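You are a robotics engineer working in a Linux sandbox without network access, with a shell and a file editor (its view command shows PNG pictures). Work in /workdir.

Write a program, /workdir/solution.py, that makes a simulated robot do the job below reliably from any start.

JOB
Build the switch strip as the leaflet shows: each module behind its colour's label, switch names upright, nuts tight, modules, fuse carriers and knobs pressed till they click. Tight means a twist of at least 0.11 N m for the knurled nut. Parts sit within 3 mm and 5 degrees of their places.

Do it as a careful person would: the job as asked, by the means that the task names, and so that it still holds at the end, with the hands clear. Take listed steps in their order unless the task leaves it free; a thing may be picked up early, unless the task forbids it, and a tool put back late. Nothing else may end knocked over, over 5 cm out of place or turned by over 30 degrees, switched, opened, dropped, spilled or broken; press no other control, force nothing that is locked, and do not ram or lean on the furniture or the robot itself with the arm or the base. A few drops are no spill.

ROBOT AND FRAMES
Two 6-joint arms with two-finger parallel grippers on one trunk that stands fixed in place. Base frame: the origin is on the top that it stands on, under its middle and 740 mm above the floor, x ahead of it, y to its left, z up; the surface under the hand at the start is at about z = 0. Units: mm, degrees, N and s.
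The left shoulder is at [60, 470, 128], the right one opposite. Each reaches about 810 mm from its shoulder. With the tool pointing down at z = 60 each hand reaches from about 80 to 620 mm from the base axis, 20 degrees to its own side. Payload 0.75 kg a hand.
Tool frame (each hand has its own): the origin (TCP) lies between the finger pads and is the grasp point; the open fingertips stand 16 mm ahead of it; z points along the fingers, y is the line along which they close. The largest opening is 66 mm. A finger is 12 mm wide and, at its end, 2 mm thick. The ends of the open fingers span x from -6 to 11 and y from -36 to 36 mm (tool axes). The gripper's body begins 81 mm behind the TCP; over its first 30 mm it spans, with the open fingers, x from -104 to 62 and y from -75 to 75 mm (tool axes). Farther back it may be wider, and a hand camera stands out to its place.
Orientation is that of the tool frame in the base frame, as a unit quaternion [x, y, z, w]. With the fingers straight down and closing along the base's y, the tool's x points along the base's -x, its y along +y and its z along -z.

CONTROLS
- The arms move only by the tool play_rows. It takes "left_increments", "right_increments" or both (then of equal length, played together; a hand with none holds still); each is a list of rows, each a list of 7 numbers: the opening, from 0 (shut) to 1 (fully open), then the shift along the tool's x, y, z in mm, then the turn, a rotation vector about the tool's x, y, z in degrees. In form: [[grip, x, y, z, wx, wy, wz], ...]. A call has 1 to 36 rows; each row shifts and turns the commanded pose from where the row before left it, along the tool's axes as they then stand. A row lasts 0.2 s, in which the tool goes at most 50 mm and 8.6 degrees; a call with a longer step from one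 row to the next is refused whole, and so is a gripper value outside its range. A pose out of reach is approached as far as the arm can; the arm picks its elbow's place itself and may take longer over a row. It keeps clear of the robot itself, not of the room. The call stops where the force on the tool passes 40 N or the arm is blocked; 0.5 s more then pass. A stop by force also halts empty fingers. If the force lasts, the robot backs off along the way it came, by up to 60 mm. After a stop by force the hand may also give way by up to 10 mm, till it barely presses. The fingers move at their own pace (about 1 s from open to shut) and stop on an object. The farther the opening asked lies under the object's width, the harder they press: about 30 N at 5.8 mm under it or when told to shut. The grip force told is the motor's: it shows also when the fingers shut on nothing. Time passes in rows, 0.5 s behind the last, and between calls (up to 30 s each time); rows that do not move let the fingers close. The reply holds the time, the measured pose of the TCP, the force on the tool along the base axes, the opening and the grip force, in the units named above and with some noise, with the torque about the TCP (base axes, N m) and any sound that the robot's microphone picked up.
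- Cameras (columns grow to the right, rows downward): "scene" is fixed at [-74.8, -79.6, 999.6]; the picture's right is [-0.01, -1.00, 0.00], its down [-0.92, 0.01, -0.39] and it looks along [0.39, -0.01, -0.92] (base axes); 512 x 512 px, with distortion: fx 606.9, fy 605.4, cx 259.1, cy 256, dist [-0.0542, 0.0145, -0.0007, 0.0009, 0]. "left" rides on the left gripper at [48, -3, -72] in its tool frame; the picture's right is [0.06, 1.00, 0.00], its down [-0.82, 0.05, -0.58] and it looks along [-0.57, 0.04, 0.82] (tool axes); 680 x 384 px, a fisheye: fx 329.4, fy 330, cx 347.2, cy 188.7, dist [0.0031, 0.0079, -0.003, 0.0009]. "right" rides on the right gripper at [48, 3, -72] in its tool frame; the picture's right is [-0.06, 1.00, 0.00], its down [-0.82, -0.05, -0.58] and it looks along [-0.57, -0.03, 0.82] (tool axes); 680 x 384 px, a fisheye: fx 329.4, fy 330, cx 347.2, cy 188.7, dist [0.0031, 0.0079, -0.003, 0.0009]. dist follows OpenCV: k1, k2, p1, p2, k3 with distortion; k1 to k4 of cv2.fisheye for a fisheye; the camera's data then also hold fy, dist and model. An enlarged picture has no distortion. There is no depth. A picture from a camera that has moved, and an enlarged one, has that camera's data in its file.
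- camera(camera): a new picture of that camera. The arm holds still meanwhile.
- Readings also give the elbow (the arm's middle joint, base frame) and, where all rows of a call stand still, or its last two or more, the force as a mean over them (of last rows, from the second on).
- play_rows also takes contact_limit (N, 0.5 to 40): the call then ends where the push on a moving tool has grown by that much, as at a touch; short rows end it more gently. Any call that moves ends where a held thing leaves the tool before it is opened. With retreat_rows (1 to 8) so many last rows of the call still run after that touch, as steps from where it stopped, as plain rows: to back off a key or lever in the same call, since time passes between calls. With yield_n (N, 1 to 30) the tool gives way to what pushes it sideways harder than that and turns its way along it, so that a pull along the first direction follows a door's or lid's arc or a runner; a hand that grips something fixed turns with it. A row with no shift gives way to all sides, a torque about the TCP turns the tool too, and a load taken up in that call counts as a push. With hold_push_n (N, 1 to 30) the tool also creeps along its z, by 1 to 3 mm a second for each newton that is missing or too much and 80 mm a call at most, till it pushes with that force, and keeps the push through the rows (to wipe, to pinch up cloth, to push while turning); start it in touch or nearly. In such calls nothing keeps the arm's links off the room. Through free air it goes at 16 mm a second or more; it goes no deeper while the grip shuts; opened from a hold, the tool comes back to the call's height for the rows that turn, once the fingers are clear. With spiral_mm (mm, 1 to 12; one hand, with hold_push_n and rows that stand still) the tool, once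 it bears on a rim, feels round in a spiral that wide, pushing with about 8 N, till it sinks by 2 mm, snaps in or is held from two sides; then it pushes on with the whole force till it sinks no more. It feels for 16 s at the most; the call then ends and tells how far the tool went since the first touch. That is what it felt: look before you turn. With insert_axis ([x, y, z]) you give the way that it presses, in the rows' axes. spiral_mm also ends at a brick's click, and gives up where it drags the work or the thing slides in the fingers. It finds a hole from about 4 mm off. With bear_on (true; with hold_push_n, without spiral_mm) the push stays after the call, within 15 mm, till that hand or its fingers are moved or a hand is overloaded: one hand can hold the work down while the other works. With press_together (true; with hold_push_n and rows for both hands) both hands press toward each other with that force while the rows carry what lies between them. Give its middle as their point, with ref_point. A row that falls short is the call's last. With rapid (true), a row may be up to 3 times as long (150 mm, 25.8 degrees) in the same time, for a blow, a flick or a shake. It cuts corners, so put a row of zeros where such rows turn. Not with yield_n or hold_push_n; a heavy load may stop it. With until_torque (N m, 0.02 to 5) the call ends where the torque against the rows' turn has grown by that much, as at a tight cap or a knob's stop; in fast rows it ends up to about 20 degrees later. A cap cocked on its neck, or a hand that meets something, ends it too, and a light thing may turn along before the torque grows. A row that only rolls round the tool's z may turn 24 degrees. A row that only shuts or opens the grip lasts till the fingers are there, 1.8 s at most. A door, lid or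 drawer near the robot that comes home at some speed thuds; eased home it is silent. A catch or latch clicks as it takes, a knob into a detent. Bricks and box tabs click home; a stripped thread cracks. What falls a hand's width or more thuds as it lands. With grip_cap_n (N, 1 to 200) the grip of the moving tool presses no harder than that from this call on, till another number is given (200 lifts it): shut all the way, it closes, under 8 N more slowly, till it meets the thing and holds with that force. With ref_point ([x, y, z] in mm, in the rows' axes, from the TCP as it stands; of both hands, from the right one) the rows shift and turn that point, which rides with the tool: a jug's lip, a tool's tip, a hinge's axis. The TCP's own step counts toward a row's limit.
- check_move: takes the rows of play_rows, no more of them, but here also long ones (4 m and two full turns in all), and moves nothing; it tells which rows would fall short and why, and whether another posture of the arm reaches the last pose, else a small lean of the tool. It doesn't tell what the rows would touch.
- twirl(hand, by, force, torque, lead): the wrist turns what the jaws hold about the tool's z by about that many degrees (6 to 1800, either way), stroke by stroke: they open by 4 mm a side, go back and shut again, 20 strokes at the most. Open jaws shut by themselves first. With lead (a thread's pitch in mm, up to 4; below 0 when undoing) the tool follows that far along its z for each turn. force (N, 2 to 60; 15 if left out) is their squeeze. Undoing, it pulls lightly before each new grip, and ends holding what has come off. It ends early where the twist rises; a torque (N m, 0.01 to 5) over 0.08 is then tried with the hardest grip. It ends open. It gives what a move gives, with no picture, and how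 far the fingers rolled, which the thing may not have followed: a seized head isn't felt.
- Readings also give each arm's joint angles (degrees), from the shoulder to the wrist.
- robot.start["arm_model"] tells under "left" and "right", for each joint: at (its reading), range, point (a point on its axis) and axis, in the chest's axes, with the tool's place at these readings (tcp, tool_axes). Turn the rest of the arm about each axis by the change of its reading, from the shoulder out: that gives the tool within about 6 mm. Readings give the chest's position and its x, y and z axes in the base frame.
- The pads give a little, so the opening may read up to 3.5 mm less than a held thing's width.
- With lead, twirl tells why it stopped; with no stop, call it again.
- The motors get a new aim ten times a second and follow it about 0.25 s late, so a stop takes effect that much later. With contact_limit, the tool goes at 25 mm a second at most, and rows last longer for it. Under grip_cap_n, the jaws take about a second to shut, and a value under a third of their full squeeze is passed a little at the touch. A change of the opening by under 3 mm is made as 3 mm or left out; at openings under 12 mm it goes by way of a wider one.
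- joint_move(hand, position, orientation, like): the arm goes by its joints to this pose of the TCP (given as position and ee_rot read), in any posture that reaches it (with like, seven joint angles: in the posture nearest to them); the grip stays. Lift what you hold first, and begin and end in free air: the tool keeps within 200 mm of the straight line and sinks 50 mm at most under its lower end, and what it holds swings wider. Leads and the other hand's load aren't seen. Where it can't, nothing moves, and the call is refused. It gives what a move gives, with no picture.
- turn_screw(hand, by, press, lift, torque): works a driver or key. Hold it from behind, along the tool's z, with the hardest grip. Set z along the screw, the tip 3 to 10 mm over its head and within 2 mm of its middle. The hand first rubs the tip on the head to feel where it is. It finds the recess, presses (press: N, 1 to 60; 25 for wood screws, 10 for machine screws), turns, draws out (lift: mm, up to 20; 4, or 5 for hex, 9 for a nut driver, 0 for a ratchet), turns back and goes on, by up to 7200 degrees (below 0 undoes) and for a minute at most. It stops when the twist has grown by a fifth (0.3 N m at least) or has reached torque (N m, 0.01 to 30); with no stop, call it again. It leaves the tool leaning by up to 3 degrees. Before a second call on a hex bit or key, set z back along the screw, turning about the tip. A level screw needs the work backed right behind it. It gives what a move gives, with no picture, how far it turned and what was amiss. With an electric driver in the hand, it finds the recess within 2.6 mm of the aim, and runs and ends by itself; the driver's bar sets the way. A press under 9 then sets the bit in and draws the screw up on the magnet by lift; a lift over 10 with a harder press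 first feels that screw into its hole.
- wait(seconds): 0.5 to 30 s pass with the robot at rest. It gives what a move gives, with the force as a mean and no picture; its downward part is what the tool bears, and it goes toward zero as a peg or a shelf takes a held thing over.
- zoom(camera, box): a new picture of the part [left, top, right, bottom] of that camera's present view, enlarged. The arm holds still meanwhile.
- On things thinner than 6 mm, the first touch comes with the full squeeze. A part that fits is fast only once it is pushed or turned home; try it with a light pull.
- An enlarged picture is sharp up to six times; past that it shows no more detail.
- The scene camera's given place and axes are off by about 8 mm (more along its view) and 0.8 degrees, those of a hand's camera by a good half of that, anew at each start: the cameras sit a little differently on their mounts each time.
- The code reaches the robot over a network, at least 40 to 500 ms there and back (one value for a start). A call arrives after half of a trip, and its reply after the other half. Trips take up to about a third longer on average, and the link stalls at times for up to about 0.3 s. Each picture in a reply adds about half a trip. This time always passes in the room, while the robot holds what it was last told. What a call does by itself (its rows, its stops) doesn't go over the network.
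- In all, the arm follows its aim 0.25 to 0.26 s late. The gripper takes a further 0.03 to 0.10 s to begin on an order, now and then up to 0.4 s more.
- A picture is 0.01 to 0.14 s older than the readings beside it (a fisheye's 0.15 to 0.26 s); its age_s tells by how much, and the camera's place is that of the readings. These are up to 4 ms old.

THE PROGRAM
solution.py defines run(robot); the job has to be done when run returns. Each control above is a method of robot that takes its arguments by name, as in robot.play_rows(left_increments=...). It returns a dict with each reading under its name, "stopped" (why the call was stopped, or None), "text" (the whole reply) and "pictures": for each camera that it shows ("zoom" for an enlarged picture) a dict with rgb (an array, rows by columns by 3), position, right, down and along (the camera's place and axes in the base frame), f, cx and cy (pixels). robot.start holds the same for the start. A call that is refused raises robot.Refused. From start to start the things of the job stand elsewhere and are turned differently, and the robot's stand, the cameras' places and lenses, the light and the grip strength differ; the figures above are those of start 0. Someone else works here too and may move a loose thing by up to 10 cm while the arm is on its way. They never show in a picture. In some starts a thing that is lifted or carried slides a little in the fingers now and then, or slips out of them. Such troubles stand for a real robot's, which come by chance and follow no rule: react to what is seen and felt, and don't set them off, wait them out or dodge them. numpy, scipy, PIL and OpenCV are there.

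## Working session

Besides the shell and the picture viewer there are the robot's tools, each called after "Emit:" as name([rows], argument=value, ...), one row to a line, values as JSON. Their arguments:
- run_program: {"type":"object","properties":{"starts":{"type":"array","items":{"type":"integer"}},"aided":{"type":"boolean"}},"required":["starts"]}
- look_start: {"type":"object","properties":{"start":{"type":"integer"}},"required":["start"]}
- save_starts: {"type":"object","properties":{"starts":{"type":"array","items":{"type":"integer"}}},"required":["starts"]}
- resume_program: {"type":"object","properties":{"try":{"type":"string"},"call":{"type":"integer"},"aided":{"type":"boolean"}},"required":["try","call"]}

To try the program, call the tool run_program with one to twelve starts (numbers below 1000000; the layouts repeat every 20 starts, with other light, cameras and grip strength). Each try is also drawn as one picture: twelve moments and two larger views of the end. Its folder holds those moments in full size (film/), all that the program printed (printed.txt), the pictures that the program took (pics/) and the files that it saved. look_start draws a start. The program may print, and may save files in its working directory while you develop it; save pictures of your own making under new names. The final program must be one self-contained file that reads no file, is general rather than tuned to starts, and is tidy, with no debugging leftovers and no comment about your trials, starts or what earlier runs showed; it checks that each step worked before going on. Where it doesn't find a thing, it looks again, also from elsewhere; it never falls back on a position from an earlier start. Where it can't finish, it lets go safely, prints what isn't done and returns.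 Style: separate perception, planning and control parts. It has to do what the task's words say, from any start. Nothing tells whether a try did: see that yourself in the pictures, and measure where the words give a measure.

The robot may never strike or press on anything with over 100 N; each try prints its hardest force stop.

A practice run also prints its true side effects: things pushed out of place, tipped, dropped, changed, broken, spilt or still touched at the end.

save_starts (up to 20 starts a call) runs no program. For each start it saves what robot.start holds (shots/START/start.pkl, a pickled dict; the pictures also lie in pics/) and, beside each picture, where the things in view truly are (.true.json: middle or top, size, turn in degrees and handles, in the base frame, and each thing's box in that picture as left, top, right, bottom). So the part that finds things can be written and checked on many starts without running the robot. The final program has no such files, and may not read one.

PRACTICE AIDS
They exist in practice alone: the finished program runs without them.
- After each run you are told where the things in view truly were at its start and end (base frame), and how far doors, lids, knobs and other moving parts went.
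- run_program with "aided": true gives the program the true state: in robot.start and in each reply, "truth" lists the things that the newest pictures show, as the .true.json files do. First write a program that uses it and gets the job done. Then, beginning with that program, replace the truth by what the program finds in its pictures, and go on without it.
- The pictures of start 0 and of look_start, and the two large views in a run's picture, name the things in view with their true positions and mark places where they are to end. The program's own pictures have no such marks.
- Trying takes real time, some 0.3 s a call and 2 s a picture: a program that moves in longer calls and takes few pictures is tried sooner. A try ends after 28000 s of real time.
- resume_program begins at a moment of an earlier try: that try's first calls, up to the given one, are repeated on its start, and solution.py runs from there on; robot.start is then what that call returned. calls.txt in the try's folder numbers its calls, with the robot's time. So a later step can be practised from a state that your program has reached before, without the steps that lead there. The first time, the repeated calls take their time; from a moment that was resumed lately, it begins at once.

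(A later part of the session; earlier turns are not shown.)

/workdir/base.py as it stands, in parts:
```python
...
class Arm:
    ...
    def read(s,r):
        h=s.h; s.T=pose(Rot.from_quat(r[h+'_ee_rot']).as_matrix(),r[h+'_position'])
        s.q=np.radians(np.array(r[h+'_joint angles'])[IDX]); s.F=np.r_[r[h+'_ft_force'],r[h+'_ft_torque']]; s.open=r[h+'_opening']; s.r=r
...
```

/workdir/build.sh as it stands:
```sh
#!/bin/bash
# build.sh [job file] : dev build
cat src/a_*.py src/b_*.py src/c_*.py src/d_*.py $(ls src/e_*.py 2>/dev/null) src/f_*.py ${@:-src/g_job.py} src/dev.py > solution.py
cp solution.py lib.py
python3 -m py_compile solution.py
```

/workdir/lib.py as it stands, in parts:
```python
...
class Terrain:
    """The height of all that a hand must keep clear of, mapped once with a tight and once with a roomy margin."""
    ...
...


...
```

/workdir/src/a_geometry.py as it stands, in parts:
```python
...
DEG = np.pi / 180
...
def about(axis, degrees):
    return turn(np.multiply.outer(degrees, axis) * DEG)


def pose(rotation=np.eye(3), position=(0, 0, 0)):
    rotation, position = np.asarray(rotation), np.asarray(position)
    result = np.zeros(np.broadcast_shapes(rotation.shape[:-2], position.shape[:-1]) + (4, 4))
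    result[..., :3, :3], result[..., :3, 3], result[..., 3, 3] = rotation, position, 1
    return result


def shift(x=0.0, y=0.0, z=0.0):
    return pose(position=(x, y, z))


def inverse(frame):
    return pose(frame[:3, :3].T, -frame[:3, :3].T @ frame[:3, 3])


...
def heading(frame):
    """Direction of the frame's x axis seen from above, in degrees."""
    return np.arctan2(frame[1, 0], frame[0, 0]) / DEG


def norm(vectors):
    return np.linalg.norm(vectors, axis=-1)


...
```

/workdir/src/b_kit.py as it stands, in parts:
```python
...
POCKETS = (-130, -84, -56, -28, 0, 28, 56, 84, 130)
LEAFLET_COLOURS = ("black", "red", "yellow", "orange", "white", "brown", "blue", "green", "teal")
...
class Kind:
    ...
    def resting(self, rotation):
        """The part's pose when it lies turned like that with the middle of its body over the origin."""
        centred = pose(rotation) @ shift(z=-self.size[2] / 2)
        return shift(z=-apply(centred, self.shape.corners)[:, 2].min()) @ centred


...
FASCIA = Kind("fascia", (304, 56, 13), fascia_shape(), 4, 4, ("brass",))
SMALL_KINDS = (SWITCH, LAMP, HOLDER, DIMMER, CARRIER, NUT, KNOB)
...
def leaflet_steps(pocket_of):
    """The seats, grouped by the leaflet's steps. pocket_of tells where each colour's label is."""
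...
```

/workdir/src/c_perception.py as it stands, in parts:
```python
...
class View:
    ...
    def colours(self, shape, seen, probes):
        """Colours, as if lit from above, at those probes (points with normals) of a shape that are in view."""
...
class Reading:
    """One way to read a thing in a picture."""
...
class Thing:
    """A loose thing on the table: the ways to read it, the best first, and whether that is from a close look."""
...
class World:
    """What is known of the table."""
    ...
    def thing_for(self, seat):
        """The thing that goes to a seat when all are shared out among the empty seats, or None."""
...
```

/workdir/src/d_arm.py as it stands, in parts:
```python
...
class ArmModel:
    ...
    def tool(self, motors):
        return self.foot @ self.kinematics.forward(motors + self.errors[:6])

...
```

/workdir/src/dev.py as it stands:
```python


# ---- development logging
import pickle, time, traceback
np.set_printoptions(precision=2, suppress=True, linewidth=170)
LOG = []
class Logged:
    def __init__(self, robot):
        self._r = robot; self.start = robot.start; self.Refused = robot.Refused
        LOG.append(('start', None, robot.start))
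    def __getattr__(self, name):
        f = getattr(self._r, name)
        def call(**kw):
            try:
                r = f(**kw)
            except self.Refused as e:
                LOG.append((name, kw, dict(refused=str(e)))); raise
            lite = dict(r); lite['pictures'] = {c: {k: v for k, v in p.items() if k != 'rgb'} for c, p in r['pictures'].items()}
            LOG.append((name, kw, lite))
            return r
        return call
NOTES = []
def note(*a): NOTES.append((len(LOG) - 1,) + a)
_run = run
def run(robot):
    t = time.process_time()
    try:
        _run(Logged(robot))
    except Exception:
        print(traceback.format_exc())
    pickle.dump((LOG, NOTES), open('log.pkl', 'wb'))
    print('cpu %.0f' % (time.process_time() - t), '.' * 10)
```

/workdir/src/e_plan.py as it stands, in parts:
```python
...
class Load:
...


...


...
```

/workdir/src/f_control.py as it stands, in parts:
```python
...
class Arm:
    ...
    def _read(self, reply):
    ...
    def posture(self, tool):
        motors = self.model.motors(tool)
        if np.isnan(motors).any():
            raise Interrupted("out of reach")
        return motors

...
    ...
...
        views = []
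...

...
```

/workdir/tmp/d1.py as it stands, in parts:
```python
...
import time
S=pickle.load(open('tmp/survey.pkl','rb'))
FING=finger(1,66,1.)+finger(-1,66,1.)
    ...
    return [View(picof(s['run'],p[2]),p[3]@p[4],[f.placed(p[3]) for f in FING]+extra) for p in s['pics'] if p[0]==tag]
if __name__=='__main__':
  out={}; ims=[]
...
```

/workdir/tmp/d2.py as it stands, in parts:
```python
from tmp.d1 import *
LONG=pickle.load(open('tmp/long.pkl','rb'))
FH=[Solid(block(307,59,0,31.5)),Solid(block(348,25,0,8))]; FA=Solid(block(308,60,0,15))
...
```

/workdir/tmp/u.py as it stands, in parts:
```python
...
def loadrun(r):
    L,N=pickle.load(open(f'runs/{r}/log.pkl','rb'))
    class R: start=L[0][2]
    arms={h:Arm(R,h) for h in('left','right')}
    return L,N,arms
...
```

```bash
            bodies = self.tent(world.leaflet, 216) + [solid.corners for solid in world.fixtures()]
            readings = [thing.readings[0] for thing in world.things if thing is not without]
            bodies += [apply(one.pose, solid.corners) for one in readings for solid in one.kind.shape.solids]
        bodies.sort(key=lambda corners: corners[:, 2].max())
        self.tight, self.roomy = self._draw(bodies, 1), self._draw(bodies, 8)

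    @staticmethod
    def tent(place, half_width):
        """The standing leaflet as a stack of slabs."""
        return [apply(place, block(2 * half_width, 242 - 0.86 * z, z, z + 10, y=115 + 0.057 * z))
                for z in range(0, 270, 10)]

    def _draw(self, bodies, margin):
        heights = np.zeros(self.SIZE, np.float32)
        for corners in bodies:
            outline = cv2.convexHull((corners[:, 1::-1] - self.CORNER[::-1]).round().astype(np.int32))
            cv2.fillConvexPoly(heights, outline, float(corners[:, 2].max()))
            cv2.polylines(heights, [outline], True, float(corners[:, 2].max()), 2 * margin)
        return heights

    def under(self, heights, points):
        cells = np.clip((points[..., :2] - self.CORNER + 0.5).astype(int), 0, np.array(self.SIZE) - 1)
        return heights[cells[..., 0], cells[..., 1]]

    def clearance(self, heights, frames, points):
        """For each of a stack of frames, the least height above the map of points that ride with it."""
        least = [np.zeros(0)]
        for first in range(0, len(frames), 500):
            placed = apply(frames[first:first + 500].astype(np.float32), points.astype(np.float32))
            least.append((placed[..., 2] - self.under(heights, placed)).min(1))
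        return np.concatenate(least)

    def headroom(self, tools, load=None):
        """Clearance of a travelling hand, whatever its opening, with its load."""
        points = [HAND_BODY, finger_points(FULL_OPENING)[::3], finger_points(20)[::3]]
        return self.clearance(self.roomy, tools, np.vstack(points + ([load.points] if load else [])))


@dataclass(eq=False)
class Grasp:
    tool: np.ndarray    # the tool's pose in the part's frame
    width: float
    fits: bool          # whether the part can go into its seat when it is held like this


@dataclass(eq=False)
class Load:
    """A part in a hand."""
    kind: Kind
    grasp: Grasp
    held: np.ndarray    # the part's pose in the tool frame

    @property
    def points(self):
        return apply(self.held, self.kind.skin)


@dataclass(eq=False)
class Move:
    """Take a part from its source with an arm and a grasp, and bring it to a target: its seat, or the table."""
    arm: "Arm"
    grasp: Grasp
    source: np.ndarray
    target: np.ndarray
    is_final: bool
    cost: float


def grasps_of(kind):
    """Pinches across the part's length or width, at every pitch about the closing line."""
    grasps = []
    for yaw, pitch in itertools.product((0, 90, 180, 270), np.arange(-180, 180, 7.5)):
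        lengthwise, height = yaw % 180 == 0, kind.collar if pitch == 0 else kind.waist
        width = kind.size[1] if lengthwise else kind.size[0]
        if kind is FASCIA and not lengthwise:
            # Through two windows, round the bars on either side of the middle one.
            width, height = 37.4, 8
            if abs(pitch) > 25:
                continue
        # A nut is held on the wrist's axis, to be turned about it.
        pinch = shift(z=PINCH[2, 3]) if kind is NUT and pitch == 0 else PINCH
        tool = pose(about(Z, yaw) @ about(Y, pitch) @ DOWN, Z * height) @ inverse(pinch)
        grasps.append(Grasp(tool, width, pitch == 0 and (lengthwise or kind.is_round)))
    return grasps


def alike(kind, place, named=False):
    """The poses that cannot be told from a part's pose; a name on it, if that counts, leaves just one."""
    yaws = np.arange(0, 360, 15) if kind.is_round else (0,) if named else (0, 180)
    return place @ pose(about(Z, yaws))


def strain(motors):
    """How close postures come to a joint's end, a stretched elbow or a straight wrist; inf if too close."""
    low, high = np.array([-160, -75, 27, -165, 20, -165]), np.array([160, 66, 165, 165, 113, 165])
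    room = np.minimum(motors / DEG - low, high - motors / DEG)
    cost = 1.5 * (np.maximum(1 - room / (20, 10, 20, 20, 15, 20), 0) ** 2).sum(-1)
    return np.where((room > 0).all(-1), cost, np.inf)


def hold_costs(arm, terrain, grasps, places):
    """How awkward it is for an arm to hold a part, for each grasp (rows) at each place (columns)."""
    costs = np.full((len(grasps), len(places)), np.inf)
    tools = places[None] @ np.array([grasp.tool for grasp in grasps])[:, None]
    rows, columns = np.nonzero((tools[..., 2, 2] < -0.48) & (np.abs(tools[..., 2, 1]) < 0.2))
    if len(rows) == 0:
        return costs
    tools = tools[rows, columns]
    cost = strain(arm.model.motors(tools)) + 1.5 * (1 + tools[:, 2, 2])
    cost += 0.5 * strain(arm.model.motors(shift(z=45) @ tools))
    alive = np.isfinite(cost)
    room = terrain.clearance(terrain.roomy, tools[alive], HAND_BODY)
    cost[alive] += np.where(room > 7, np.maximum(1 - room / 25, 0), np.inf)
    widths = np.array([grasp.width for grasp in grasps])[rows]
    for width in set(widths):
        chosen = np.isfinite(cost) & (widths == width)
        points = finger_points(width + PLAY)
        cost[chosen] += np.where(terrain.clearance(terrain.tight, tools[chosen], points) > 0.4, 0, np.inf)
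        cost[chosen] += terrain.clearance(terrain.roomy, tools[chosen], points) < 0.4
    costs[rows, columns] = cost
    return costs


def staging_places(terrain, kind, source):
    """Free places on the table where a part can be put down: upright, or lying as it does."""
    rests = [np.eye(3)] + ([] if upright(source) else [source[:3, :3] if source[2, 2] > -0.9 else about(Y, 90)])
    near = source[:2, 3] + np.array(list(itertools.product(range(-50, 51, 25), repeat=2)))
    spots = np.vstack([near, list(itertools.product(range(90, 500, 45), range(-450, 451, 45)))])
    spots = pose(position=np.c_[spots, np.zeros(len(spots))])
    yaws = heading(source) + np.array([-10, -5, 0, 5, 10]) if kind is FASCIA else np.arange(0, 360, 30)
    rests = pose(about(Z, yaws))[:, None] @ np.array([kind.resting(rest) for rest in rests])
    places = (spots[:, None] @ rests.reshape(-1, 4, 4)).reshape(-1, 4, 4)
    shadow = (kind.skin - kind.size * Z / 2) * (1 + 10 / kind.size.max()) + kind.size * Z / 2
    return places[~terrain.under(terrain.roomy, apply(places, shadow)).any(1)]


def plan_move(arms, terrain, kind, source, seat, shunned=()):
    """The first move on the cheapest way to a seat; further moves stand the part up, turn it or pass it on."""
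    grasps = grasps_of(kind)
    sources = alike(kind, source, named=True)[:6]
    goals = alike(kind, seat, named=kind is SWITCH)

    def table(holds, places):
        """Costs of the chosen holds (arms by grasps) at places."""
        costs = np.full(holds.shape + (len(places),), np.inf)
        for arm, chosen, rows in zip(arms, holds, costs):
            if chosen.any():
                rows[chosen] = hold_costs(arm, terrain, list(itertools.compress(grasps, chosen)), places)
        return costs

    def cheapest(ends, targets, is_final):
        totals = first + ends.min(2)
        side, index = np.unravel_index(totals.argmin(), totals.shape)
        return Move(arms[side], grasps[index], sources[taking[side, index].argmin()],
                    targets[ends[side, index].argmin()], is_final, totals.min())

    every = np.ones((len(arms), len(grasps)), bool)
    taking = table(every, sources)
    first = taking.min(2) + [[2.0 * sum(move.arm is arm and np.allclose(move.grasp.tool, grasp.tool, atol=0.2)
                                        for move in shunned) for grasp in grasps] for arm in arms]
    ends = table(every & [grasp.fits for grasp in grasps], goals)
    best = cheapest(ends, goals, True)
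    places = staging_places(terrain, kind, source)
    detour = STAGING_COST + 0.002 * norm(places[:, :3, 3] - source[:3, 3])
    for depth in (1, 2, 3):
        if best.cost < STAGING_COST * depth + 1.5 or len(places) == 0:
            break
        onward = ends.min(2)
        resting = (table(np.isfinite(onward), places) + onward[..., None]).min((0, 1)) + detour
        useful = places[np.isfinite(resting)]
        if len(useful) == 0:
            break
        ends = table(np.isfinite(first), useful) + resting[np.isfinite(resting)]
        best = min(best, cheapest(ends, useful, False), key=lambda move: move.cost)
        if best.cost > STAGING_COST * (depth + 1) + 1.5:
            ends = table(every, useful) + resting[np.isfinite(resting)]
    return best if np.isfinite(best.cost) else None


def plan_look(arm, terrain, aim, distance, yaw=None, lean=(18, 0), yaw_scale=30):
    """Cost and posture for looking at a point from a distance, along a line that the fingers leave free.

    The tool is turned about as far as yaw and lean (about its y and x) say; a lean of 18 looks straight down.
    """
    yaws = np.arange(-180, 180, 15) if yaw is None else yaw + np.arange(-60, 61, 15)
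    options = np.array(list(itertools.product(yaws, range(-30, 31, 10), range(-30, 31, 10), (0, -25, 35))), float)
    rotations = (about(Z, options[:, 0]) @ DOWN @ about(Y, lean[0] + options[:, 1]) @ about(X, lean[1] + options[:, 2]))
    mount = arm.model.mount
    rays = rotations @ mount[:3, :3] @ (0, -0.31, 0.95)
    tools = pose(rotations, aim - rays * (distance + options[:, 3:]) - rotations @ mount[:3, 3])
    postures = arm.model.motors(tools)
    options[:, 0] = 0 if yaw is None else options[:, 0] - yaw
    costs = strain(postures) + norm(options / (yaw_scale, 8, 8, 40)) + 0.15 * np.abs(postures - arm.motors).sum(1)
    costs[rays[:, 2] > -0.7] = np.inf
    alive = np.isfinite(costs)
    costs[alive] += np.where(terrain.headroom(tools[alive]) > 22, 0, np.inf)
    return costs.min(), postures[costs.argmin()]


def plan_rise(arm, terrain, tool, load=None):
    """The pose straight above a tool pose from which the hand is free to travel."""
    tools = pose(position=np.arange(15, 130, 5)[:, None] * Z) @ tool
    reachable = arm.model.motors(tools)[:, 2] > 20 * DEG
    merit = np.minimum(terrain.headroom(tools, load), 18)
    return tools[np.where(reachable, merit, -np.inf).argmax()]


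def plan_route(arm, terrain, goal, load=None):
    """Postures to pass on the way to a goal: the arm is raised at the shoulder as far as it has to be."""
    def room(*postures):
        path = np.vstack([np.linspace(a, b, int(np.abs(b - a).max() / (1.5 * DEG)) + 2)
                          for a, b in zip(postures, postures[1:])])
        return terrain.headroom(arm.model.tool(path), load).min()

    start, options = arm.motors, []
    ends = min(room(start, start), room(goal, goal))
    if np.abs(goal - start).max() < 12 * DEG and room(start, goal) > min(ends - 2, 15):
        return [goal]
    folded = np.r_[0, -15, 95, 0, 90, 0] * DEG
    for first, last in itertools.product((0, 5, 10, 17, 28), repeat=2):
        high, higher = start - np.eye(6)[1] * first * DEG, goal - np.eye(6)[1] * last * DEG
        tucked = [np.r_[posture[0], folded[1:]] for posture in (start, goal)]
        climb = min(room(start, high), room(higher, goal)) - min(ends - 3, 15)
        for extra, middle in ((0, []), (30, tucked[:1]), (30, tucked[1:]), (50, tucked)):
            options.append((first + last + extra, climb, [high, *middle, higher]))
    best = (-np.inf, None)
    for _, climb, postures in sorted(options, key=lambda option: option[0]):
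        if climb >= 0 and min(posture[1] for posture in postures) > -95 * DEG:
            best = max(best, (room(*postures), postures), key=lambda option: option[0])
            if best[0] > 28:
                break
    return best[1] + [goal] if best[0] > 5 else None


E
cat > /tmp/arm_tail.py <<'E'
E
python3 - <<'E'
p='/workdir/src/f_control.py'
s='''# ======================================================================================================
# Control
# ======================================================================================================

class Interrupted(Exception):
    """A step did not go as planned; the job looks again and retries."""


class Arm:
    """One arm with its gripper and camera.

    A joint only moves once its command leads it by the width of its friction, so the arm keeps track of
    that lead and reverses it ahead of each change of direction.
    """

    FRICTION = np.array([0.3, 0.52, 0.44, 0.12, 0.1, 0.3]) * DEG

    def __init__(self, robot, side):
        self.robot, self.side, self.sign = robot, side, 1 if side == "left" else -1
        start = robot.start
        self.kinematics = Kinematics(start["arm_model"][side], start["chest position"])
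        self.lead = np.zeros(6)
        self.grip = FULL_OPENING
        self.white = np.ones(3)
        self.sounds = []
        self._read(start)
        self.lens = start["pictures"][side]
        self.model = ArmModel(self.kinematics, inverse(self.kinematics.forward(self.motors)) @ camera_pose(self.lens))

    @property
    def tool(self):
        return self.model.tool(self.motors)

    @property
    def camera(self):
        return self.tool @ self.model.mount

    def _read(self, reply):
        side = self.side
        self.reply = reply
        self.opening = reply[f"{side}_opening"]
        self.force = np.array(reply[f"{side}_ft_force"])
        self.sounds += [str(reply["heard"])] if reply.get("heard") else []
        coarse = self.kinematics.angles(reply[f"{side}_joint angles"])
        tool, points, axes = self.kinematics.chain(coarse)
        # Joint angles come rounded to a millimetre's worth; the position's reading is ten times finer.
        slopes = np.cross(axes, tool[:3, 3] - points).T
        miss = np.array(reply[f"{side}_position"]) - tool[:3, 3]
        self.motors = coarse + slopes.T @ np.linalg.solve(slopes @ slopes.T + 1e4 * np.eye(3), miss)

    def _call(self, control, **arguments):
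        try:
            self._read(getattr(self.robot, control)(**arguments))
        except self.robot.Refused as refusal:
            raise Interrupted(f"refused: {refusal}") from refusal

    def rows(self, steps, **options):
        """Plays steps (mm and degrees along and about the tool's axes) as they are."""
        rows = [[self.grip / FULL_OPENING, *map(float, step)] for step in steps]
        self._call("play_rows", **{f"{self.side}_increments": rows}, **options)

    def _play(self, commands, **options):
        """Sends commanded postures as rows, the first one counted from the command that stands."""
        for first in range(0, len(commands), 36):
            batch = commands[first:first + 36]
            poses = self.kinematics.forward(np.vstack([self.motors + self.lead, batch]))
            self.rows([offset(a, b) / (1, 1, 1, DEG, DEG, DEG) for a, b in zip(poses, poses[1:])], **options)
            self.lead = batch[-1] - self.motors
            if self.reply["stopped"]:
                self.lead = np.zeros(6)
                raise Interrupted(self.reply["stopped"])

    def follow(self, postures, rest=2, **options):
        """Moves through postures, one to a row, and rests for some rows at the last."""
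        before = anchor = self.motors
        commands, lead, sense = [], self.lead, np.zeros(6)
        for posture in postures:
            moving = np.abs(posture - anchor) > self.FRICTION / 20
            sense = np.where(moving, np.sign(posture - anchor), sense)
            lead = np.where(moving, sense * self.FRICTION, lead)
            anchor = np.where(moving, posture, anchor)
            commands.append(posture + lead)
        self._play(np.array(commands + commands[-1:] * rest), **options)
        # A joint that has followed leads by its friction, whatever the bookkeeping had made of it.
        followed = sense * (self.motors - before) > self.FRICTION / 8
        self.lead = np.where(followed, sense * self.FRICTION, np.clip(self.lead, -self.FRICTION, self.FRICTION))

    def posture(self, tool):
        motors = self.model.motors(tool)
        if np.isnan(motors).any():
            raise Interrupted("out of reach")
        return motors

    def swing(self, stops, pace=30.0):
        """Moves all joints evenly from one posture to the next."""
        postures = [self.motors]
        for stop in stops:
            probe = self.kinematics.forward(np.linspace(postures[-1], stop, 13))
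            steps = np.array([offset(a, b) for a, b in zip(probe, probe[1:])])
            count = 12 * max(norm(steps[:, :3]).max() / pace, norm(steps[:, 3:]).max() / (6.5 * DEG))
            if count > 0.01:
                postures += [*np.linspace(postures[-1], stop, int(count) + 2)[1:], stop]
        self.follow(postures, rest=1)

    def line(self, *tools, pace=12.0, **options):
        """Moves the tool straight from pose to pose, by at most pace mm a row."""
        path = [self.tool]
        for tool in tools:
            step = offset(path[-1], tool)
            path += [*between(path[-1], tool, int(max(norm(step[:3]) / pace, norm(step[3:]) / (6 * DEG))) + 1)]
        self.follow(self.posture(np.array(path[1:])), **options)

    def settle(self, tool, point, within, level=1.2, angle=0.7, tries=6):
        """Corrects by the readings until a point that rides with the tool is where a pose close by puts it."""
        for _ in range(tries):
            miss = offset(self.tool @ shift(*point), tool @ shift(*point))
            way = self.tool[:3, :3] @ miss[:3]
            if norm(miss[3:]) > angle * DEG:
                self.line(tool)
            elif norm(way[:2]) > within or abs(way[2]) > level:
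                frame, points, axes = self.kinematics.chain(self.motors + self.model.errors[:6])
                slopes = np.cross(axes[:3], apply(frame, point) - points[:3]).T
                step = np.linalg.solve(slopes, way)
                self.follow([self.motors + np.r_[np.where(np.abs(step) * norm(slopes.T) > 0.2, step, 0), 0, 0, 0]])
            else:
                break

    def set_grip(self, opening):
        self.grip = float(np.clip(opening, 0, FULL_OPENING))
        self._play(np.array([self.motors + self.lead]))

    def push(self, force, rows=10, **options):
        """Presses along the fingers with a force, following whatever gives way."""
        self.rows(np.zeros((rows, 6)), hold_push_n=force, **options)
        self.lead = np.zeros(6)

    def twirl(self, degrees, **options):
        self._call("twirl", hand=self.side, by=degrees, **options)
        self.lead, self.grip = np.zeros(6), self.opening

    def view(self, box, blockers=()):
        """An enlarged picture of a part of the camera's field."""
        picture = self.robot.zoom(camera=self.side, box=[int(round(edge)) for edge in box])["pictures"]["zoom"]
        fingers = [piece.placed(self.tool) for side in (-1, 1) for piece in finger(side, self.opening, 1.0)]
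        return View(picture, self.camera, fingers + list(blockers), self.white)

    def view_of(self, point, half_width, blockers=()):
        """An enlarged picture of what lies within half_width of a point."""
        lens, seen = self.lens, apply(inverse(self.camera), point)
        corners = (seen[:2] + half_width * np.array([[-1, -1], [1, -1], [-1, 1], [1, 1]])) / seen[2]
        radius = norm(corners)
        angle = np.arctan(radius)
        bent = angle * (1 + sum(k * angle ** (2 * n + 2) for n, k in enumerate(lens["dist"])))
        pixels = corners * (bent / radius)[:, None] * (lens["f"], lens["fy"]) + (lens["cx"], lens["cy"])
        size = np.array(lens["rgb"].shape[1::-1])
        return self.view(np.r_[np.clip(pixels.min(0), 0, size - 60), np.clip(pixels.max(0), 60, size)], blockers)


class Traffic:
    """Moves one arm at a time through free air, with the other one parked at its side."""

    def __init__(self, robot, world):
        self.world = world
        self.arms = [Arm(robot, side) for side in ("right", "left")]
        self.out = set(self.arms)

    def _go(self, arm, posture, load=None):
        route = plan_route(arm, Terrain(self.world), posture, load)
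        if route is None:
            raise Interrupted("no free way")
        arm.swing(route, 22 if load else 30)

    def park(self, arm):
        if arm in self.out:
            arm.grip = FULL_OPENING
            self._go(arm, np.array([arm.sign * 3, -22, 108, 0, 94, 0]) * DEG)
            self.out.discard(arm)

    def travel(self, arm, posture, load=None):
        for other in self.out - {arm}:
            self.park(other)
        self.out.add(arm)
        self._go(arm, posture, load)

    def look(self, aim, distance, arms=None, **wish):
        """Brings the camera that does it best over a point, and gives its arm."""
        terrain, options = Terrain(self.world), []
        for arm in arms or self.arms:
            cost, posture = plan_look(arm, terrain, aim, distance, **wish)
            options.append((cost + 0.5 * (arm not in self.out), arm, posture))
        cost, arm, posture = min(options, key=lambda option: option[0])
        if not np.isfinite(cost):
            raise Interrupted("no place to look from")
        arm.grip = FULL_OPENING
        self.travel(arm, posture)
        return arm


class Lookout:
    """Takes the pictures from which the arms are calibrated and the world is known."""

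    WIDE = (110, 0, 580, 300)

    def __init__(self, world, traffic):
        self.world, self.traffic = world, traffic
        self.calibration = Calibration([arm.model for arm in traffic.arms])
        self.label_views = []

    def _sight_frame(self, arm, reach):
        """Adds a sighting of the frame, if it is found within reach (None: anywhere) of where it should be."""
        view = arm.view(self.WIDE)
        if reach is None:
            ranges = np.arange(200, 470, 4), np.arange(-320, 220, 4), np.arange(-108, -71, 3)
        else:
            frame, steps = self.calibration.frame, np.arange(-reach, reach + 1, 4)
            ranges = frame[0, 3] + steps, frame[1, 3] + steps, heading(frame) + np.arange(-6, 7, 3)
        match = find_long_part([view], FRAME, *ranges, (20, 20, 20, 5, 5, 5), 12 if reach != 20 else 5)[1]
        if match.support < 0.72 or match.count < 100:
            return False
        self.calibration.add_frame(arm.model, arm.motors, match)
        self.world.strip = self.calibration.frame
        arm.white = white_of(view, view.camera @ match.seen)
        return True

    def calibrate(self, arm):
        """Looks at the frame from all sides, which tells the errors of the arm's joints and camera."""
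        for x, y in ((290, -80), (290, 40), (330, -200), (230, -80)):
            if self.world.strip is None:
                self.traffic.travel(arm, arm.posture(pose(DOWN, (x, y, 270))))
                self._sight_frame(arm, None)
        if self.world.strip is None:
            raise Interrupted("the strip's frame is not in sight")
        side, count = arm.sign, 0
        for yaw, lean, along, distance in ((-45, (0, 0), 60, 250), (0, (0, 0), 70, 200), (-90, (0, 0), 60, 190),
                                           (-170, (10, 20), 80, 220), (70, (0, 0), 110, 190), (-60, (-25, 0), 60, 220),
                                           (-120, (0, 0), 90, 230), (30, (10, -15), 70, 230), (-20, (15, 10), 30, 240)):
            if count < 6:
                with contextlib.suppress(Interrupted):
                    self.traffic.look(apply(self.world.strip, (-side * along, 0, FRAME_TOP)), distance, [arm],
                                      yaw=side * yaw, lean=(lean[0], side * lean[1]))
                    count += self._sight_frame(arm, 20 if count else 48)
        if count < 4:
            raise Interrupted(f"the {arm.side} arm cannot be calibrated")
        self.traffic.look(apply(self.world.strip, (-side * 70, -28, 20)), 220, [arm], yaw=0, lean=(-25, 0))
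        self.label_views.append(arm.view(self.WIDE))

    def survey(self, arm):
        """Pictures of the arm's half of the table."""
        views = []
        for x in (428, 308, 188, 68):
            self.traffic.travel(arm, arm.posture(pose(DOWN, (x, 160 if arm.sign > 0 else -310, 260))))
            views.append(arm.view(self.WIDE))
        return views

    def open_up(self):
        """Calibrates the arms, reads the labels and finds the things on the table. Gives the leaflet's steps."""
        world, views = self.world, []
        for arm in self.traffic.arms:
            self.calibrate(arm)
            views.append(self.survey(arm))
        steps = leaflet_steps(read_labels(self.label_views, world.strip))
        world.seats = [seat for step in steps for seat in step]
        far, views = [view for side in views for view in side[:2]], [view for side in views for view in side]
        for view in views:
            view.block(world.blockers())
        view, match = find_long_part(far, LEAFLET, np.arange(420, 640, 4), np.arange(-400, 200, 6),
                                     np.arange(-114, -65, 2), (20, 20, 0.5, 2, 0.2, 5))
        note('leaflet', match.support, match.count)
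        place = view.camera @ match.seen
        world.leaflet = pose(about(Z, heading(place)), place[:3, 3] * (1, 1, 0))
        self._find_fascia(far, np.arange(330, 540, 4), np.arange(-450, 250, 4), np.arange(-114, -65, 3))
        for view in views:
            view.block(world.blockers())
            world.absorb(find_things(view))
        return steps

    def _find_fascia(self, views, xs, ys, headings):
        view, match = find_long_part(views, FASCIA.shape, xs, ys, headings, (20, 20, 0.5, 0.2, 0.2, 5))
        note('fascia', match.support, match.count)
        if match.support < 0.65 or match.count < 120:
            return None
        thing = Thing([Reading(FASCIA, view.camera @ match.seen, match.support, {"brass": match.merit})])
        self.world.things.append(thing)
        return thing

    def _fascia_near(self, place, reach):
        arm = self.traffic.look(place[:3, 3], 300, yaw=heading(place) + 90)
        steps = np.arange(-reach, reach + 1, 4)
        return self._find_fascia([arm.view(self.WIDE, self.world.blockers(fascia=False))], place[0, 3] + steps,
                                 place[1, 3] + steps, heading(place) + np.arange(-30, 31, 3))

    def inspect(self, thing):
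        """Looks closely at a thing. It is forgotten if it is not there."""
        world, reading = self.world, thing.readings[0]
        if reading.kind is FASCIA:
            try:
                found = self._fascia_near(reading.pose, 120)
            finally:
                world.things.remove(thing)
        else:
            arm = self.traffic.look(thing.middle, 175)
            view = arm.view_of(thing.middle, 72, world.blockers())
            seen = find_things(view)
            note('inspect', arm.side, view.camera, arm.tool, arm.white, thing.middle, [[(r.kind.name, r.pose, r.support, r.scores) for r in rs] for rs in seen])
            world.things.remove(thing)
            world.absorb(seen)
            found = world.near(thing.middle)
        if found:
            found.checked = True

    def search(self, seat, last_seen):
        """Looks over the table, outward from a point, until a thing for a seat turns up."""
        spots = np.array(list(itertools.product(range(70, 520, 140), range(-560, 460, 140), (0,))), float)
        spots = np.vstack([last_seen, spots[norm(spots - last_seen).argsort()]])
        for spot in spots:
            with contextlib.suppress(Interrupted):
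                if seat.kind is FASCIA:
                    self._fascia_near(pose(self.world.strip[:3, :3], spot), 120)
                else:
                    arm = self.traffic.look(spot, 270)
                    self.world.absorb(find_things(arm.view_of(spot, 135, self.world.blockers())))
                while (thing := self.world.thing_for(seat)) and not thing.checked:
                    self.inspect(thing)
                if thing:
                    return


'''
open(p,'w').write(s)
p='/workdir/src/c_perception.py'; s=open(p).read()
s=s.replace('''        self._grains = {}
        for solid in blockers:
            cv2.fillConvexPoly(self.blocked, self.silhouette(solid).round().astype(np.int32), 1)
        self.white = white * np.median(np.append(self.linear[..., 1][self.blocked == 0], 0.4))
''','''        self.tint = white
        self.block(blockers)

    def block(self, solids):
        for solid in solids:
            cv2.fillConvexPoly(self.blocked, self.silhouette(solid).round().astype(np.int32), 1)
        self.white = self.tint * np.median(np.append(self.linear[..., 1][self.blocked == 0], 0.4))
        self._grains = {}
''')
open(p,'w').write(s)
p='/workdir/src/a_geometry.py'; s=open(p).read()
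s=s.replace("import copy\n","import contextlib\nimport copy\n")
open(p,'w').write(s)
E
cat > e6.py <<'E'
def run(robot):
    world=World(); traffic=Traffic(robot,world); lookout=Lookout(world,traffic)
    steps=lookout.open_up()
    note('world',world.strip,world.leaflet,[(s.kind.name,s.colour,s.x) for s in world.seats],[[(r.kind.name,r.pose,r.support,r.scores) for r in t.readings] for t in world.things],{a.side:(a.model.errors,a.white) for a in traffic.arms})
    print(len(world.things),'things', [s.x for s in world.seats[:9]])
    for n in range(40):
        todo=[t for t in world.things if not t.checked]
        if not todo: break
        try: lookout.inspect(min(todo,key=lambda t:-t.middle[1]))
        except Interrupted as e: print(e); min(todo,key=lambda t:-t.middle[1]).checked=True
    note('world',world.strip,world.leaflet,[(s.kind.name,s.colour,s.x) for s in world.seats],[[(r.kind.name,r.pose,r.support,r.scores) for r in t.readings] for t in world.things],{a.side:(a.model.errors,a.white) for a in traffic.arms})
    print(len(world.things),'things after',n,'missing',[str(s) for s in world.seats if not world.thing_for(s)])
    for a in traffic.arms: traffic.park(a)
E
./build.sh e6.py && time python3 -c "import lib; print(len(lib.HAND_BODY),len(lib.FINGER),[len(k.skin) for k in lib.SMALL_KINDS],len(lib.FASCIA.skin))"
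```

```text
611 302 [82, 106, 82, 116, 46, 66, 98] 498
real	0m0.591s
user	0m0.685s
sys	0m0.055s
```

Emit:
run_program(starts=[20,33], aided=true)

```text
start 20: the program ran to its end; ended at 7 s after 3 calls; force stops 0; side effects: none; picture: runs/016_start20/film.png
truly, at the start (base frame, mm): brass fascia middle [446.0, -132.0, 7.0], turned -89.0 degrees; red switch module middle [432.0, -339.0, 20.0], turned -100.0 degrees; yellow switch module middle [363.0, 101.0, 20.0], turned -115.0 degrees; blue switch module middle [139.0, 102.0, 20.0], turned -93.0 degrees; green switch module middle [254.0, 78.0, 20.0], turned -85.0 degrees; white pilot lamp middle [327.0, -411.0, 12.0], turned 113.0 degrees; orange fuse holder middle [284.0, 201.0, 12.0], turned 50.0 degrees; brown fuse holder middle [206.0, -229.0, 12.0], turned -44.0 degrees; black dimmer module middle [138.0, -285.0, 30.0], turned -119.0 degrees; teal dimmer module middle [415.0, 177.0, 12.0], turned -7.0 degrees; orange fuse carrier middle [311.0, -299.0, 14.0], turned -55.0 degrees; brown fuse carrier middle [298.0, -228.0, 14.0], turned -125.0 degrees; knurled nut middle [287.0, -6.0, 5.0], turned -113.0 degrees; knurled nut middle [293.0, -75.0, 5.0], turned -108.0 degrees; dimmer knob middle [292.0, -156.0, 9.0], turned -111.0 degrees; dimmer knob middle [231.0, 2.0, 9.0], turned -82.0 degrees
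truly, at the end (base frame, mm): brass fascia middle [446.0, -132.0, 7.0], turned -89.0 degrees; red switch module middle [432.0, -339.0, 20.0], turned -100.0 degrees; yellow switch module middle [363.0, 101.0, 20.0], turned -115.0 degrees; blue switch module middle [139.0, 102.0, 20.0], turned -93.0 degrees; green switch module middle [254.0, 78.0, 20.0], turned -85.0 degrees; white pilot lamp middle [327.0, -411.0, 12.0], turned 113.0 degrees; orange fuse holder middle [284.0, 201.0, 12.0], turned 50.0 degrees; brown fuse holder middle [206.0, -229.0, 12.0], turned -44.0 degrees; black dimmer module middle [138.0, -285.0, 30.0], turned -119.0 degrees; teal dimmer module middle [415.0, 177.0, 12.0], turned -7.0 degrees; orange fuse carrier middle [311.0, -299.0, 14.0], turned -55.0 degrees; brown fuse carrier middle [298.0, -228.0, 14.0], turned -125.0 degrees; knurled nut middle [287.0, -6.0, 5.0], turned -113.0 degrees; knurled nut middle [293.0, -75.0, 5.0], turned -108.0 degrees; dimmer knob middle [292.0, -156.0, 9.0], turned -111.0 degrees; dimmer knob middle [231.0, 2.0, 9.0], turned -82.0 degrees
Traceback (most recent call last):
  File "solution.py", line 1599, in run
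    _run(Logged(robot))
    ~~~~^^^^^^^^^^^^^^^
  File "solution.py", line 1561, in run
    steps=lookout.open_up()
  File "solution.py", line 1490, in open_up
    self.calibrate(arm)
    ~~~~~~~~~~~~~~^^^^^
  File "solution.py", line 1474, in calibrate
    raise Interrupted(f"the {arm.side} arm cannot be calibrated")
<run_path>.Interrupted: the right arm cannot be calibrated

cpu 2 ..........

start 33: the program ran to its end; ended at 7 s after 3 calls; force stops 0; side effects: none; picture: runs/016_start33/film.png
truly, at the start (base frame, mm): brass fascia middle [410.0, -136.0, 7.0], turned -92.0 degrees; red switch module middle [343.0, -414.0, 20.0], turned -118.0 degrees; yellow switch module middle [345.0, 104.0, 12.0], turned -118.0 degrees; blue switch module middle [150.0, 178.0, 20.0], turned -115.0 degrees; green switch module middle [245.0, 84.0, 20.0], turned -107.0 degrees; white pilot lamp middle [120.0, -190.0, 12.0], turned -152.0 degrees; orange fuse holder middle [441.0, 152.0, 12.0], turned 57.0 degrees; brown fuse holder middle [379.0, -340.0, 12.0], turned -18.0 degrees; black dimmer module middle [232.0, -303.0, 30.0], turned -118.0 degrees; teal dimmer module middle [342.0, 174.0, 12.0], turned -164.0 degrees; orange fuse carrier middle [202.0, -218.0, 6.0], turned -38.0 degrees; brown fuse carrier middle [194.0, -88.0, 14.0], turned -106.0 degrees; knurled nut middle [225.0, -135.0, 5.0], turned -103.0 degrees; knurled nut middle [262.0, -90.0, 5.0], turned -108.0 degrees; dimmer knob middle [305.0, -215.0, 9.0], turned -85.0 degrees; dimmer knob middle [274.0, -138.0, 9.0], turned -69.0 degrees
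truly, at the end (base frame, mm): brass fascia middle [410.0, -136.0, 7.0], turned -92.0 degrees; red switch module middle [343.0, -414.0, 20.0], turned -118.0 degrees; yellow switch module middle [345.0, 104.0, 12.0], turned -118.0 degrees; blue switch module middle [150.0, 178.0, 20.0], turned -115.0 degrees; green switch module middle [245.0, 84.0, 20.0], turned -107.0 degrees; white pilot lamp middle [120.0, -190.0, 12.0], turned -152.0 degrees; orange fuse holder middle [441.0, 152.0, 12.0], turned 57.0 degrees; brown fuse holder middle [379.0, -340.0, 12.0], turned -18.0 degrees; black dimmer module middle [232.0, -303.0, 30.0], turned -118.0 degrees; teal dimmer module middle [342.0, 174.0, 12.0], turned -164.0 degrees; orange fuse carrier middle [202.0, -218.0, 6.0], turned -38.0 degrees; brown fuse carrier middle [194.0, -88.0, 14.0], turned -106.0 degrees; knurled nut middle [225.0, -135.0, 5.0], turned -103.0 degrees; knurled nut middle [262.0, -90.0, 5.0], turned -108.0 degrees; dimmer knob middle [305.0, -215.0, 9.0], turned -85.0 degrees; dimmer knob middle [274.0, -138.0, 9.0], turned -69.0 degrees
Traceback (most recent call last):
  File "solution.py", line 1599, in run
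    _run(Logged(robot))
    ~~~~^^^^^^^^^^^^^^^
  File "solution.py", line 1561, in run
    steps=lookout.open_up()
  File "solution.py", line 1490, in open_up
    self.calibrate(arm)
    ~~~~~~~~~~~~~~^^^^^
  File "solution.py", line 1474, in calibrate
    raise Interrupted(f"the {arm.side} arm cannot be calibrated")
<run_path>.Interrupted: the right arm cannot be calibrated

cpu 2 ..........
```

```bash
cd /workdir && wc -l src/* && cat > tmp/p1.py <<'E'
from tmp.u import *
L,N,arms=loadrun('016_start20')
print([(l[0],l[2].get('stopped'),l[2].get('refused')) for l in L[1:]])
a=arms['right']; a._read(L[2][2])
w=World(); t=Terrain(w)
print(t.headroom(a.tool[None]), a.tool)
c,q=plan_look(a,t,np.array([350,-160,30.]),250,yaw=45,lean=(0,0)); print(c,q/DEG)
print(plan_route(a,t,q))
E
python3 -m tmp.p1
```

```text
  194 src/a_geometry.py
  145 src/b_kit.py
  471 src/c_perception.py
  152 src/d_arm.py
   32 src/dev.py
  269 src/e_plan.py
  327 src/f_control.py
 1590 total
[('play_rows', None, None), ('play_rows', None, None), ('zoom', None, None)]
[181.54] [[ -1.     0.    -0.   289.51]
 [  0.     1.    -0.01 -79.04]
 [  0.    -0.01  -1.   267.6 ]
 [  0.     0.     0.     1.  ]]
nan [nan nan nan nan nan nan]Traceback (most recent call last):
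  File "<frozen runpy>", line 203, in _run_module_as_main
  File "<frozen runpy>", line 88, in _run_code
  File "/workdir/tmp/p1.py", line 8, in <module>
    print(plan_route(a,t,q))
          ~~~~~~~~~~^^^^^^^
  File "/workdir/lib.py", line 1213, in plan_route
    ends = min(room(start, start), room(goal, goal))
                                   ~~~~^^^^^^^^^^^^
  File "/workdir/lib.py", line 1208, in room
    path = np.vstack([np.linspace(a, b, int(np.abs(b - a).max() / (1.5 * DEG)) + 2)
                                        ~~~^^^^^^^^^^^^^^^^^^^^^^^^^^^^^^^^^^^
ValueError: cannot convert float NaN to integer
```

```bash
cd /workdir && python3 - <<'E'
p='src/e_plan.py'; s=open(p).read()
s=s.replace('''    costs = strain(postures) + norm(options / (yaw_scale, 8, 8, 40)) + 0.15 * np.abs(postures - arm.motors).sum(1)
    costs[rays[:, 2] > -0.7] = np.inf
''','''    costs = strain(postures) + norm(options / (yaw_scale, 8, 8, 40)) + 0.15 * np.abs(postures - arm.motors).sum(1)
    costs[np.isnan(costs) | (rays[:, 2] > -0.7)] = np.inf
''')
open(p,'w').write(s)
E
./build.sh e6.py; cat > tmp/p2.py <<'E'
# offline planning of whole layouts from the truth
from tmp.u import *
import time
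S=pickle.load(open('tmp/survey.pkl','rb')); LONG=pickle.load(open('tmp/long.pkl','rb'))
STRIPS={**{k:(350,-100) for k in (0,1,2,3,11,13,15,19)},**{k:(300,-150) for k in (4,5,7,8)},6:(300,-50),16:(300,-50),9:(300,-100),10:(300,-100),14:(300,-100),12:(350,0),17:(300,50),18:(350,-150)}
def kindof(n): return FASCIA if 'fascia' in n else [k for k in SMALL_KINDS if k.name.split()[-1] in n.replace('dimmer knob','knob')][0]
def world_of(k):
    w=World(); w.strip=pose(about(Z,-90),(*STRIPS[k],0)); w.leaflet=LONG[k][1]
    w.leaflet=pose(about(Z,heading(w.leaflet)),w.leaflet[:3,3]*(1,1,0)+w.strip[:3,3]-S[k]['frame'][:3,3])
    steps=leaflet_steps(dict(zip(LEAFLET_COLOURS,POCKETS))); w.seats=sum(steps,[])
    for t in S[k]['truth']:
        kind=kindof(t['name']); c=t['name'].split()[0]; c=c if c in kind.colours else kind.colours[0]
        P=pose(about(Z,t['yaw']),[*t['centre'][:2],0])@kind.resting(about(Y,90) if t['tilt']>45 else np.eye(3))
        if t['tilt']>45: P=P@shift(z=-(t['size'][2]-kind.size[2])/2)
        w.things.append(Thing([Reading(kind,P,1.,{c:100})],True))
    return w
if __name__=='__main__':
  L,N,arms=loadrun('016_start20'); arms=[arms['right'],arms['left']]
  for k in map(int,sys.argv[1:]):
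    w=world_of(k); t0=time.time(); out=[]; tot=0
    for a in arms: a.motors=np.array([0,-22,108,0,94,0])*DEG
    for seat in w.seats:
        th=w.thing_for(seat); s=''
        for n in range(5):
            r=th.readings[0]; T=Terrain(w,th)
            if r.kind is not FASCIA and min(plan_look(a,Terrain(w),th.middle,175)[0] for a in arms)>3.5: s+='(look!)'
            m=plan_move(arms,T,r.kind,r.pose,w.strip@seat.place)
            if m is None: s+=' FAIL!!!!'; break
            tot+=1; a=m.arm; t1=m.source@m.grasp.tool; t2=m.target@m.grasp.tool
            s+=a.side[0]+'%d/%d'%(np.arccos(-t1[2,2].clip(-1,1))/DEG+.5,np.arccos(-t2[2,2].clip(-1,1))/DEG+.5)*int(t1[2,2]>-.999 or t2[2,2]>-.999)+('[%.0f]'%m.cost if m.cost>2 and m.is_final else '')
            TT=Terrain(w); up=plan_rise(a,TT,t1); ro=plan_route(a,TT,a.posture(up))
            if ro is None: s+='(noroute1 %.0f)'%TT.headroom(up[None])[0]
            load=Load(r.kind,m.grasp,inverse(m.grasp.tool)); a.motors=a.posture(plan_rise(a,T,t1,load)); up=plan_rise(a,T,t2,load); ro=plan_route(a,T,a.posture(up),load)
            if ro is None: s+='(noroute2 %.0f %.0f)'%(T.headroom(a.tool[None],load)[0],T.headroom(up[None],load)[0])
            a.motors=a.posture(up)
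            if m.is_final: break
            r.pose=m.target
        seat.filled=True; w.things.remove(th); out.append(seat.kind.name.split()[-1][:2]+':'+s)
    print(k,'%.0fs'%(time.time()-t0),tot,' '.join(out),flush=True)
E
cat tmp/both.sh; time python3 -m tmp.p2 0 13
```

```text
#!/bin/bash
export OMP_NUM_THREADS=1 OPENBLAS_NUM_THREADS=1
python3 -m $1 0 1 2 3 4 5 6 7 8 9 > tmp/o1.txt 2>&1 &
python3 -m $1 10 11 12 13 14 15 16 17 18 19 >tmp/o2.txt 2>&1; wait; cat tmp/o1.txt tmp/o2.txt
0 14s 25 sw:r sw:lr sw:lr sw:r la:r37/53r ho:l45/45r ho:r37/53r di:r di:ll45/45r fa:r ca:r ca:r15/15r nu:l nu:r kn:rl kn:r
13 8s 27 sw:r sw:l30/60r sw:lr sw:lr la:r45/45r ho:l45/45r ho:r37/53r di:r di:l45/45r fa:rr ca:r45/45r ca:r nu:rl nu:r kn:r15/15l kn:r
real	0m23.060s
user	0m22.950s
sys	0m0.272s
```

```bash
cd /workdir && tmp/both.sh tmp.p2
```

```text
0 15s 25 sw:r sw:lr sw:lr sw:r la:r37/53r ho:l45/45r ho:r37/53r di:r di:ll45/45r fa:r ca:r ca:r15/15r nu:l nu:r kn:rl kn:r
1 19s 29 sw:r30/60r sw:lr sw:lr sw:r30/60r la:r30/30r45/45r ho:rr45/45r ho:r45/45r di:r di:lr fa:r15/15r ca:r ca:l37/53r nu:l nu:r kn:rl kn:r
2 8s 26 sw:r sw:l37/53r sw:lr sw:r la:r45/45r ho:l45/45r ho:r30/60r di:r38/53l di:lr fa:r15/15r ca:r23/22r ca:r nu:l nu:r kn:rl kn:r
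3 20s 28 sw:r sw:l45/45r sw:lr sw:lr45/45r la:r45/45r ho:rr45/45r ho:r45/45r di:r di:lr fa:l8/8r ca:r38/53r ca:r nu:l nu:r kn:r15/15l kn:r
4 12s 25 sw:r sw:lr sw:lr sw:r la:r37/53r ho:l45/45r ho:r30/60r di:r di:lr fa:r8/8r ca:r ca:rr37/53r nu:r nu:r kn:r kn:r
5 16s 28 sw:r sw:l37/53r sw:lr sw:r45/45r la:r45/45r ho:l45/45r ho:r37/53r di:r23/23r45/45r di:l52/37r fa:r ca:r37/53r ca:r23/22r nu:r nu:r kn:r38/38r kn:r
6 8s 24 sw:r sw:l sw:lr sw:l45/45r la:l45/45(noroute1 20)r ho:l45/45(noroute1 20)l ho:r45/45r di:rl di:lr fa:r ca:r ca:r nu:l nu:r kn:rl kn:r
7 17s 27 sw:r sw:lr sw:r sw:r la:r45/45r ho:ll45/45(noroute2 20 20)r ho:rr45/45r di:r15/15r di:l37/53r fa:l15/15r ca:r37/53r ca:r23/22r nu:r nu:r kn:r kn:r
8 23s 28 sw:r15/15r sw:rr45/45r sw:lr sw:l37/53r la:rr45/45r ho:ll45/45r ho:r45/45r di:r15/15r di:lr fa:r ca:r ca:r nu:r nu:r kn:r kn:r
9 17s 24 sw:r sw:l sw:r sw:l30/60r la:r22/22r45/45r ho:l37/53r ho:r37/53r di:r di:lr fa:r ca:rr37/53r ca:r nu:l nu:r kn:r kn:r
10 21s 26 sw:r15/15r sw:l sw:lr sw:r la:r45/45r ho:l45/45r ho:l15/15l45/45r di:r di:lr fa:r ca:r30/30r37/53r ca:r nu:r nu:r8/8r kn:r kn:r
11 14s 25 sw:r sw:lr sw:ll45/45r sw:l45/45r la:r30/60r ho:l37/53r ho:r45/45r di:r di:lr fa:r ca:r ca:r nu:l nu:r kn:rl kn:r
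12 16s 26 sw:rl sw:l sw:lr(noroute1 21) sw:lr la:r45/45l ho:r30/30l45/45l ho:r45/45r di:r37/53l di:l45/45r fa:l ca:rl ca:r nu:l nu:r kn:l kn:r
13 8s 27 sw:r sw:l30/60r sw:lr sw:lr la:r45/45r ho:l45/45r ho:r37/53r di:r di:l45/45r fa:rr ca:r45/45r ca:r nu:rl nu:r kn:r15/15l kn:r
14 24s 27 sw:r sw:l sw:r sw:r la:rr45/45r ho:l45/45r ho:r8/8r45/45r di:r8/7r di:lr fa:l15/15r ca:rr37/53r ca:r nu:r15/15r nu:r kn:r kn:r
15 19s 26 sw:r sw:lr sw:lr sw:r la:r7/7r45/45r ho:l45/45r ho:r45/45r di:r di:l45/45r fa:r ca:r ca:rr38/53r nu:l nu:r kn:rl kn:r
16 29s 29 sw:r sw:l sw:ll45/45r sw:r15/15r la:r15/15r45/45r ho:l45/45l ho:r37/53r di:rl di:lr fa:l ca:r15/15r37/53r ca:r45/45r nu:l nu:r kn:rl kn:r
17 15s 28 sw:r45/45l sw:l37/53l sw:l sw:l45/45l la:r45/45l ho:l30/60l ho:r23/23r45/45r di:r(noroute2 20 20)l di:lr(noroute1 21) fa:l ca:rl ca:r37/53(noroute2 20 20)r nu:l nu:lr kn:l kn:r
18 14s 27 sw:r sw:lr sw:lr sw:r45/45(noroute2 20 20)r la:r52/38r ho:r22/22r45/45r ho:r45/45r di:r di:l45/45r fa:r23/23r ca:r37/53r ca:r nu:r nu:r15/15r kn:r kn:r
19 28s 28 sw:r45/45r sw:lr sw:lr sw:r la:rr45/45r ho:ll45/45r ho:r37/53r di:r38/38r45/45l di:lr fa:r ca:r ca:r nu:l nu:r kn:rl kn:r
```

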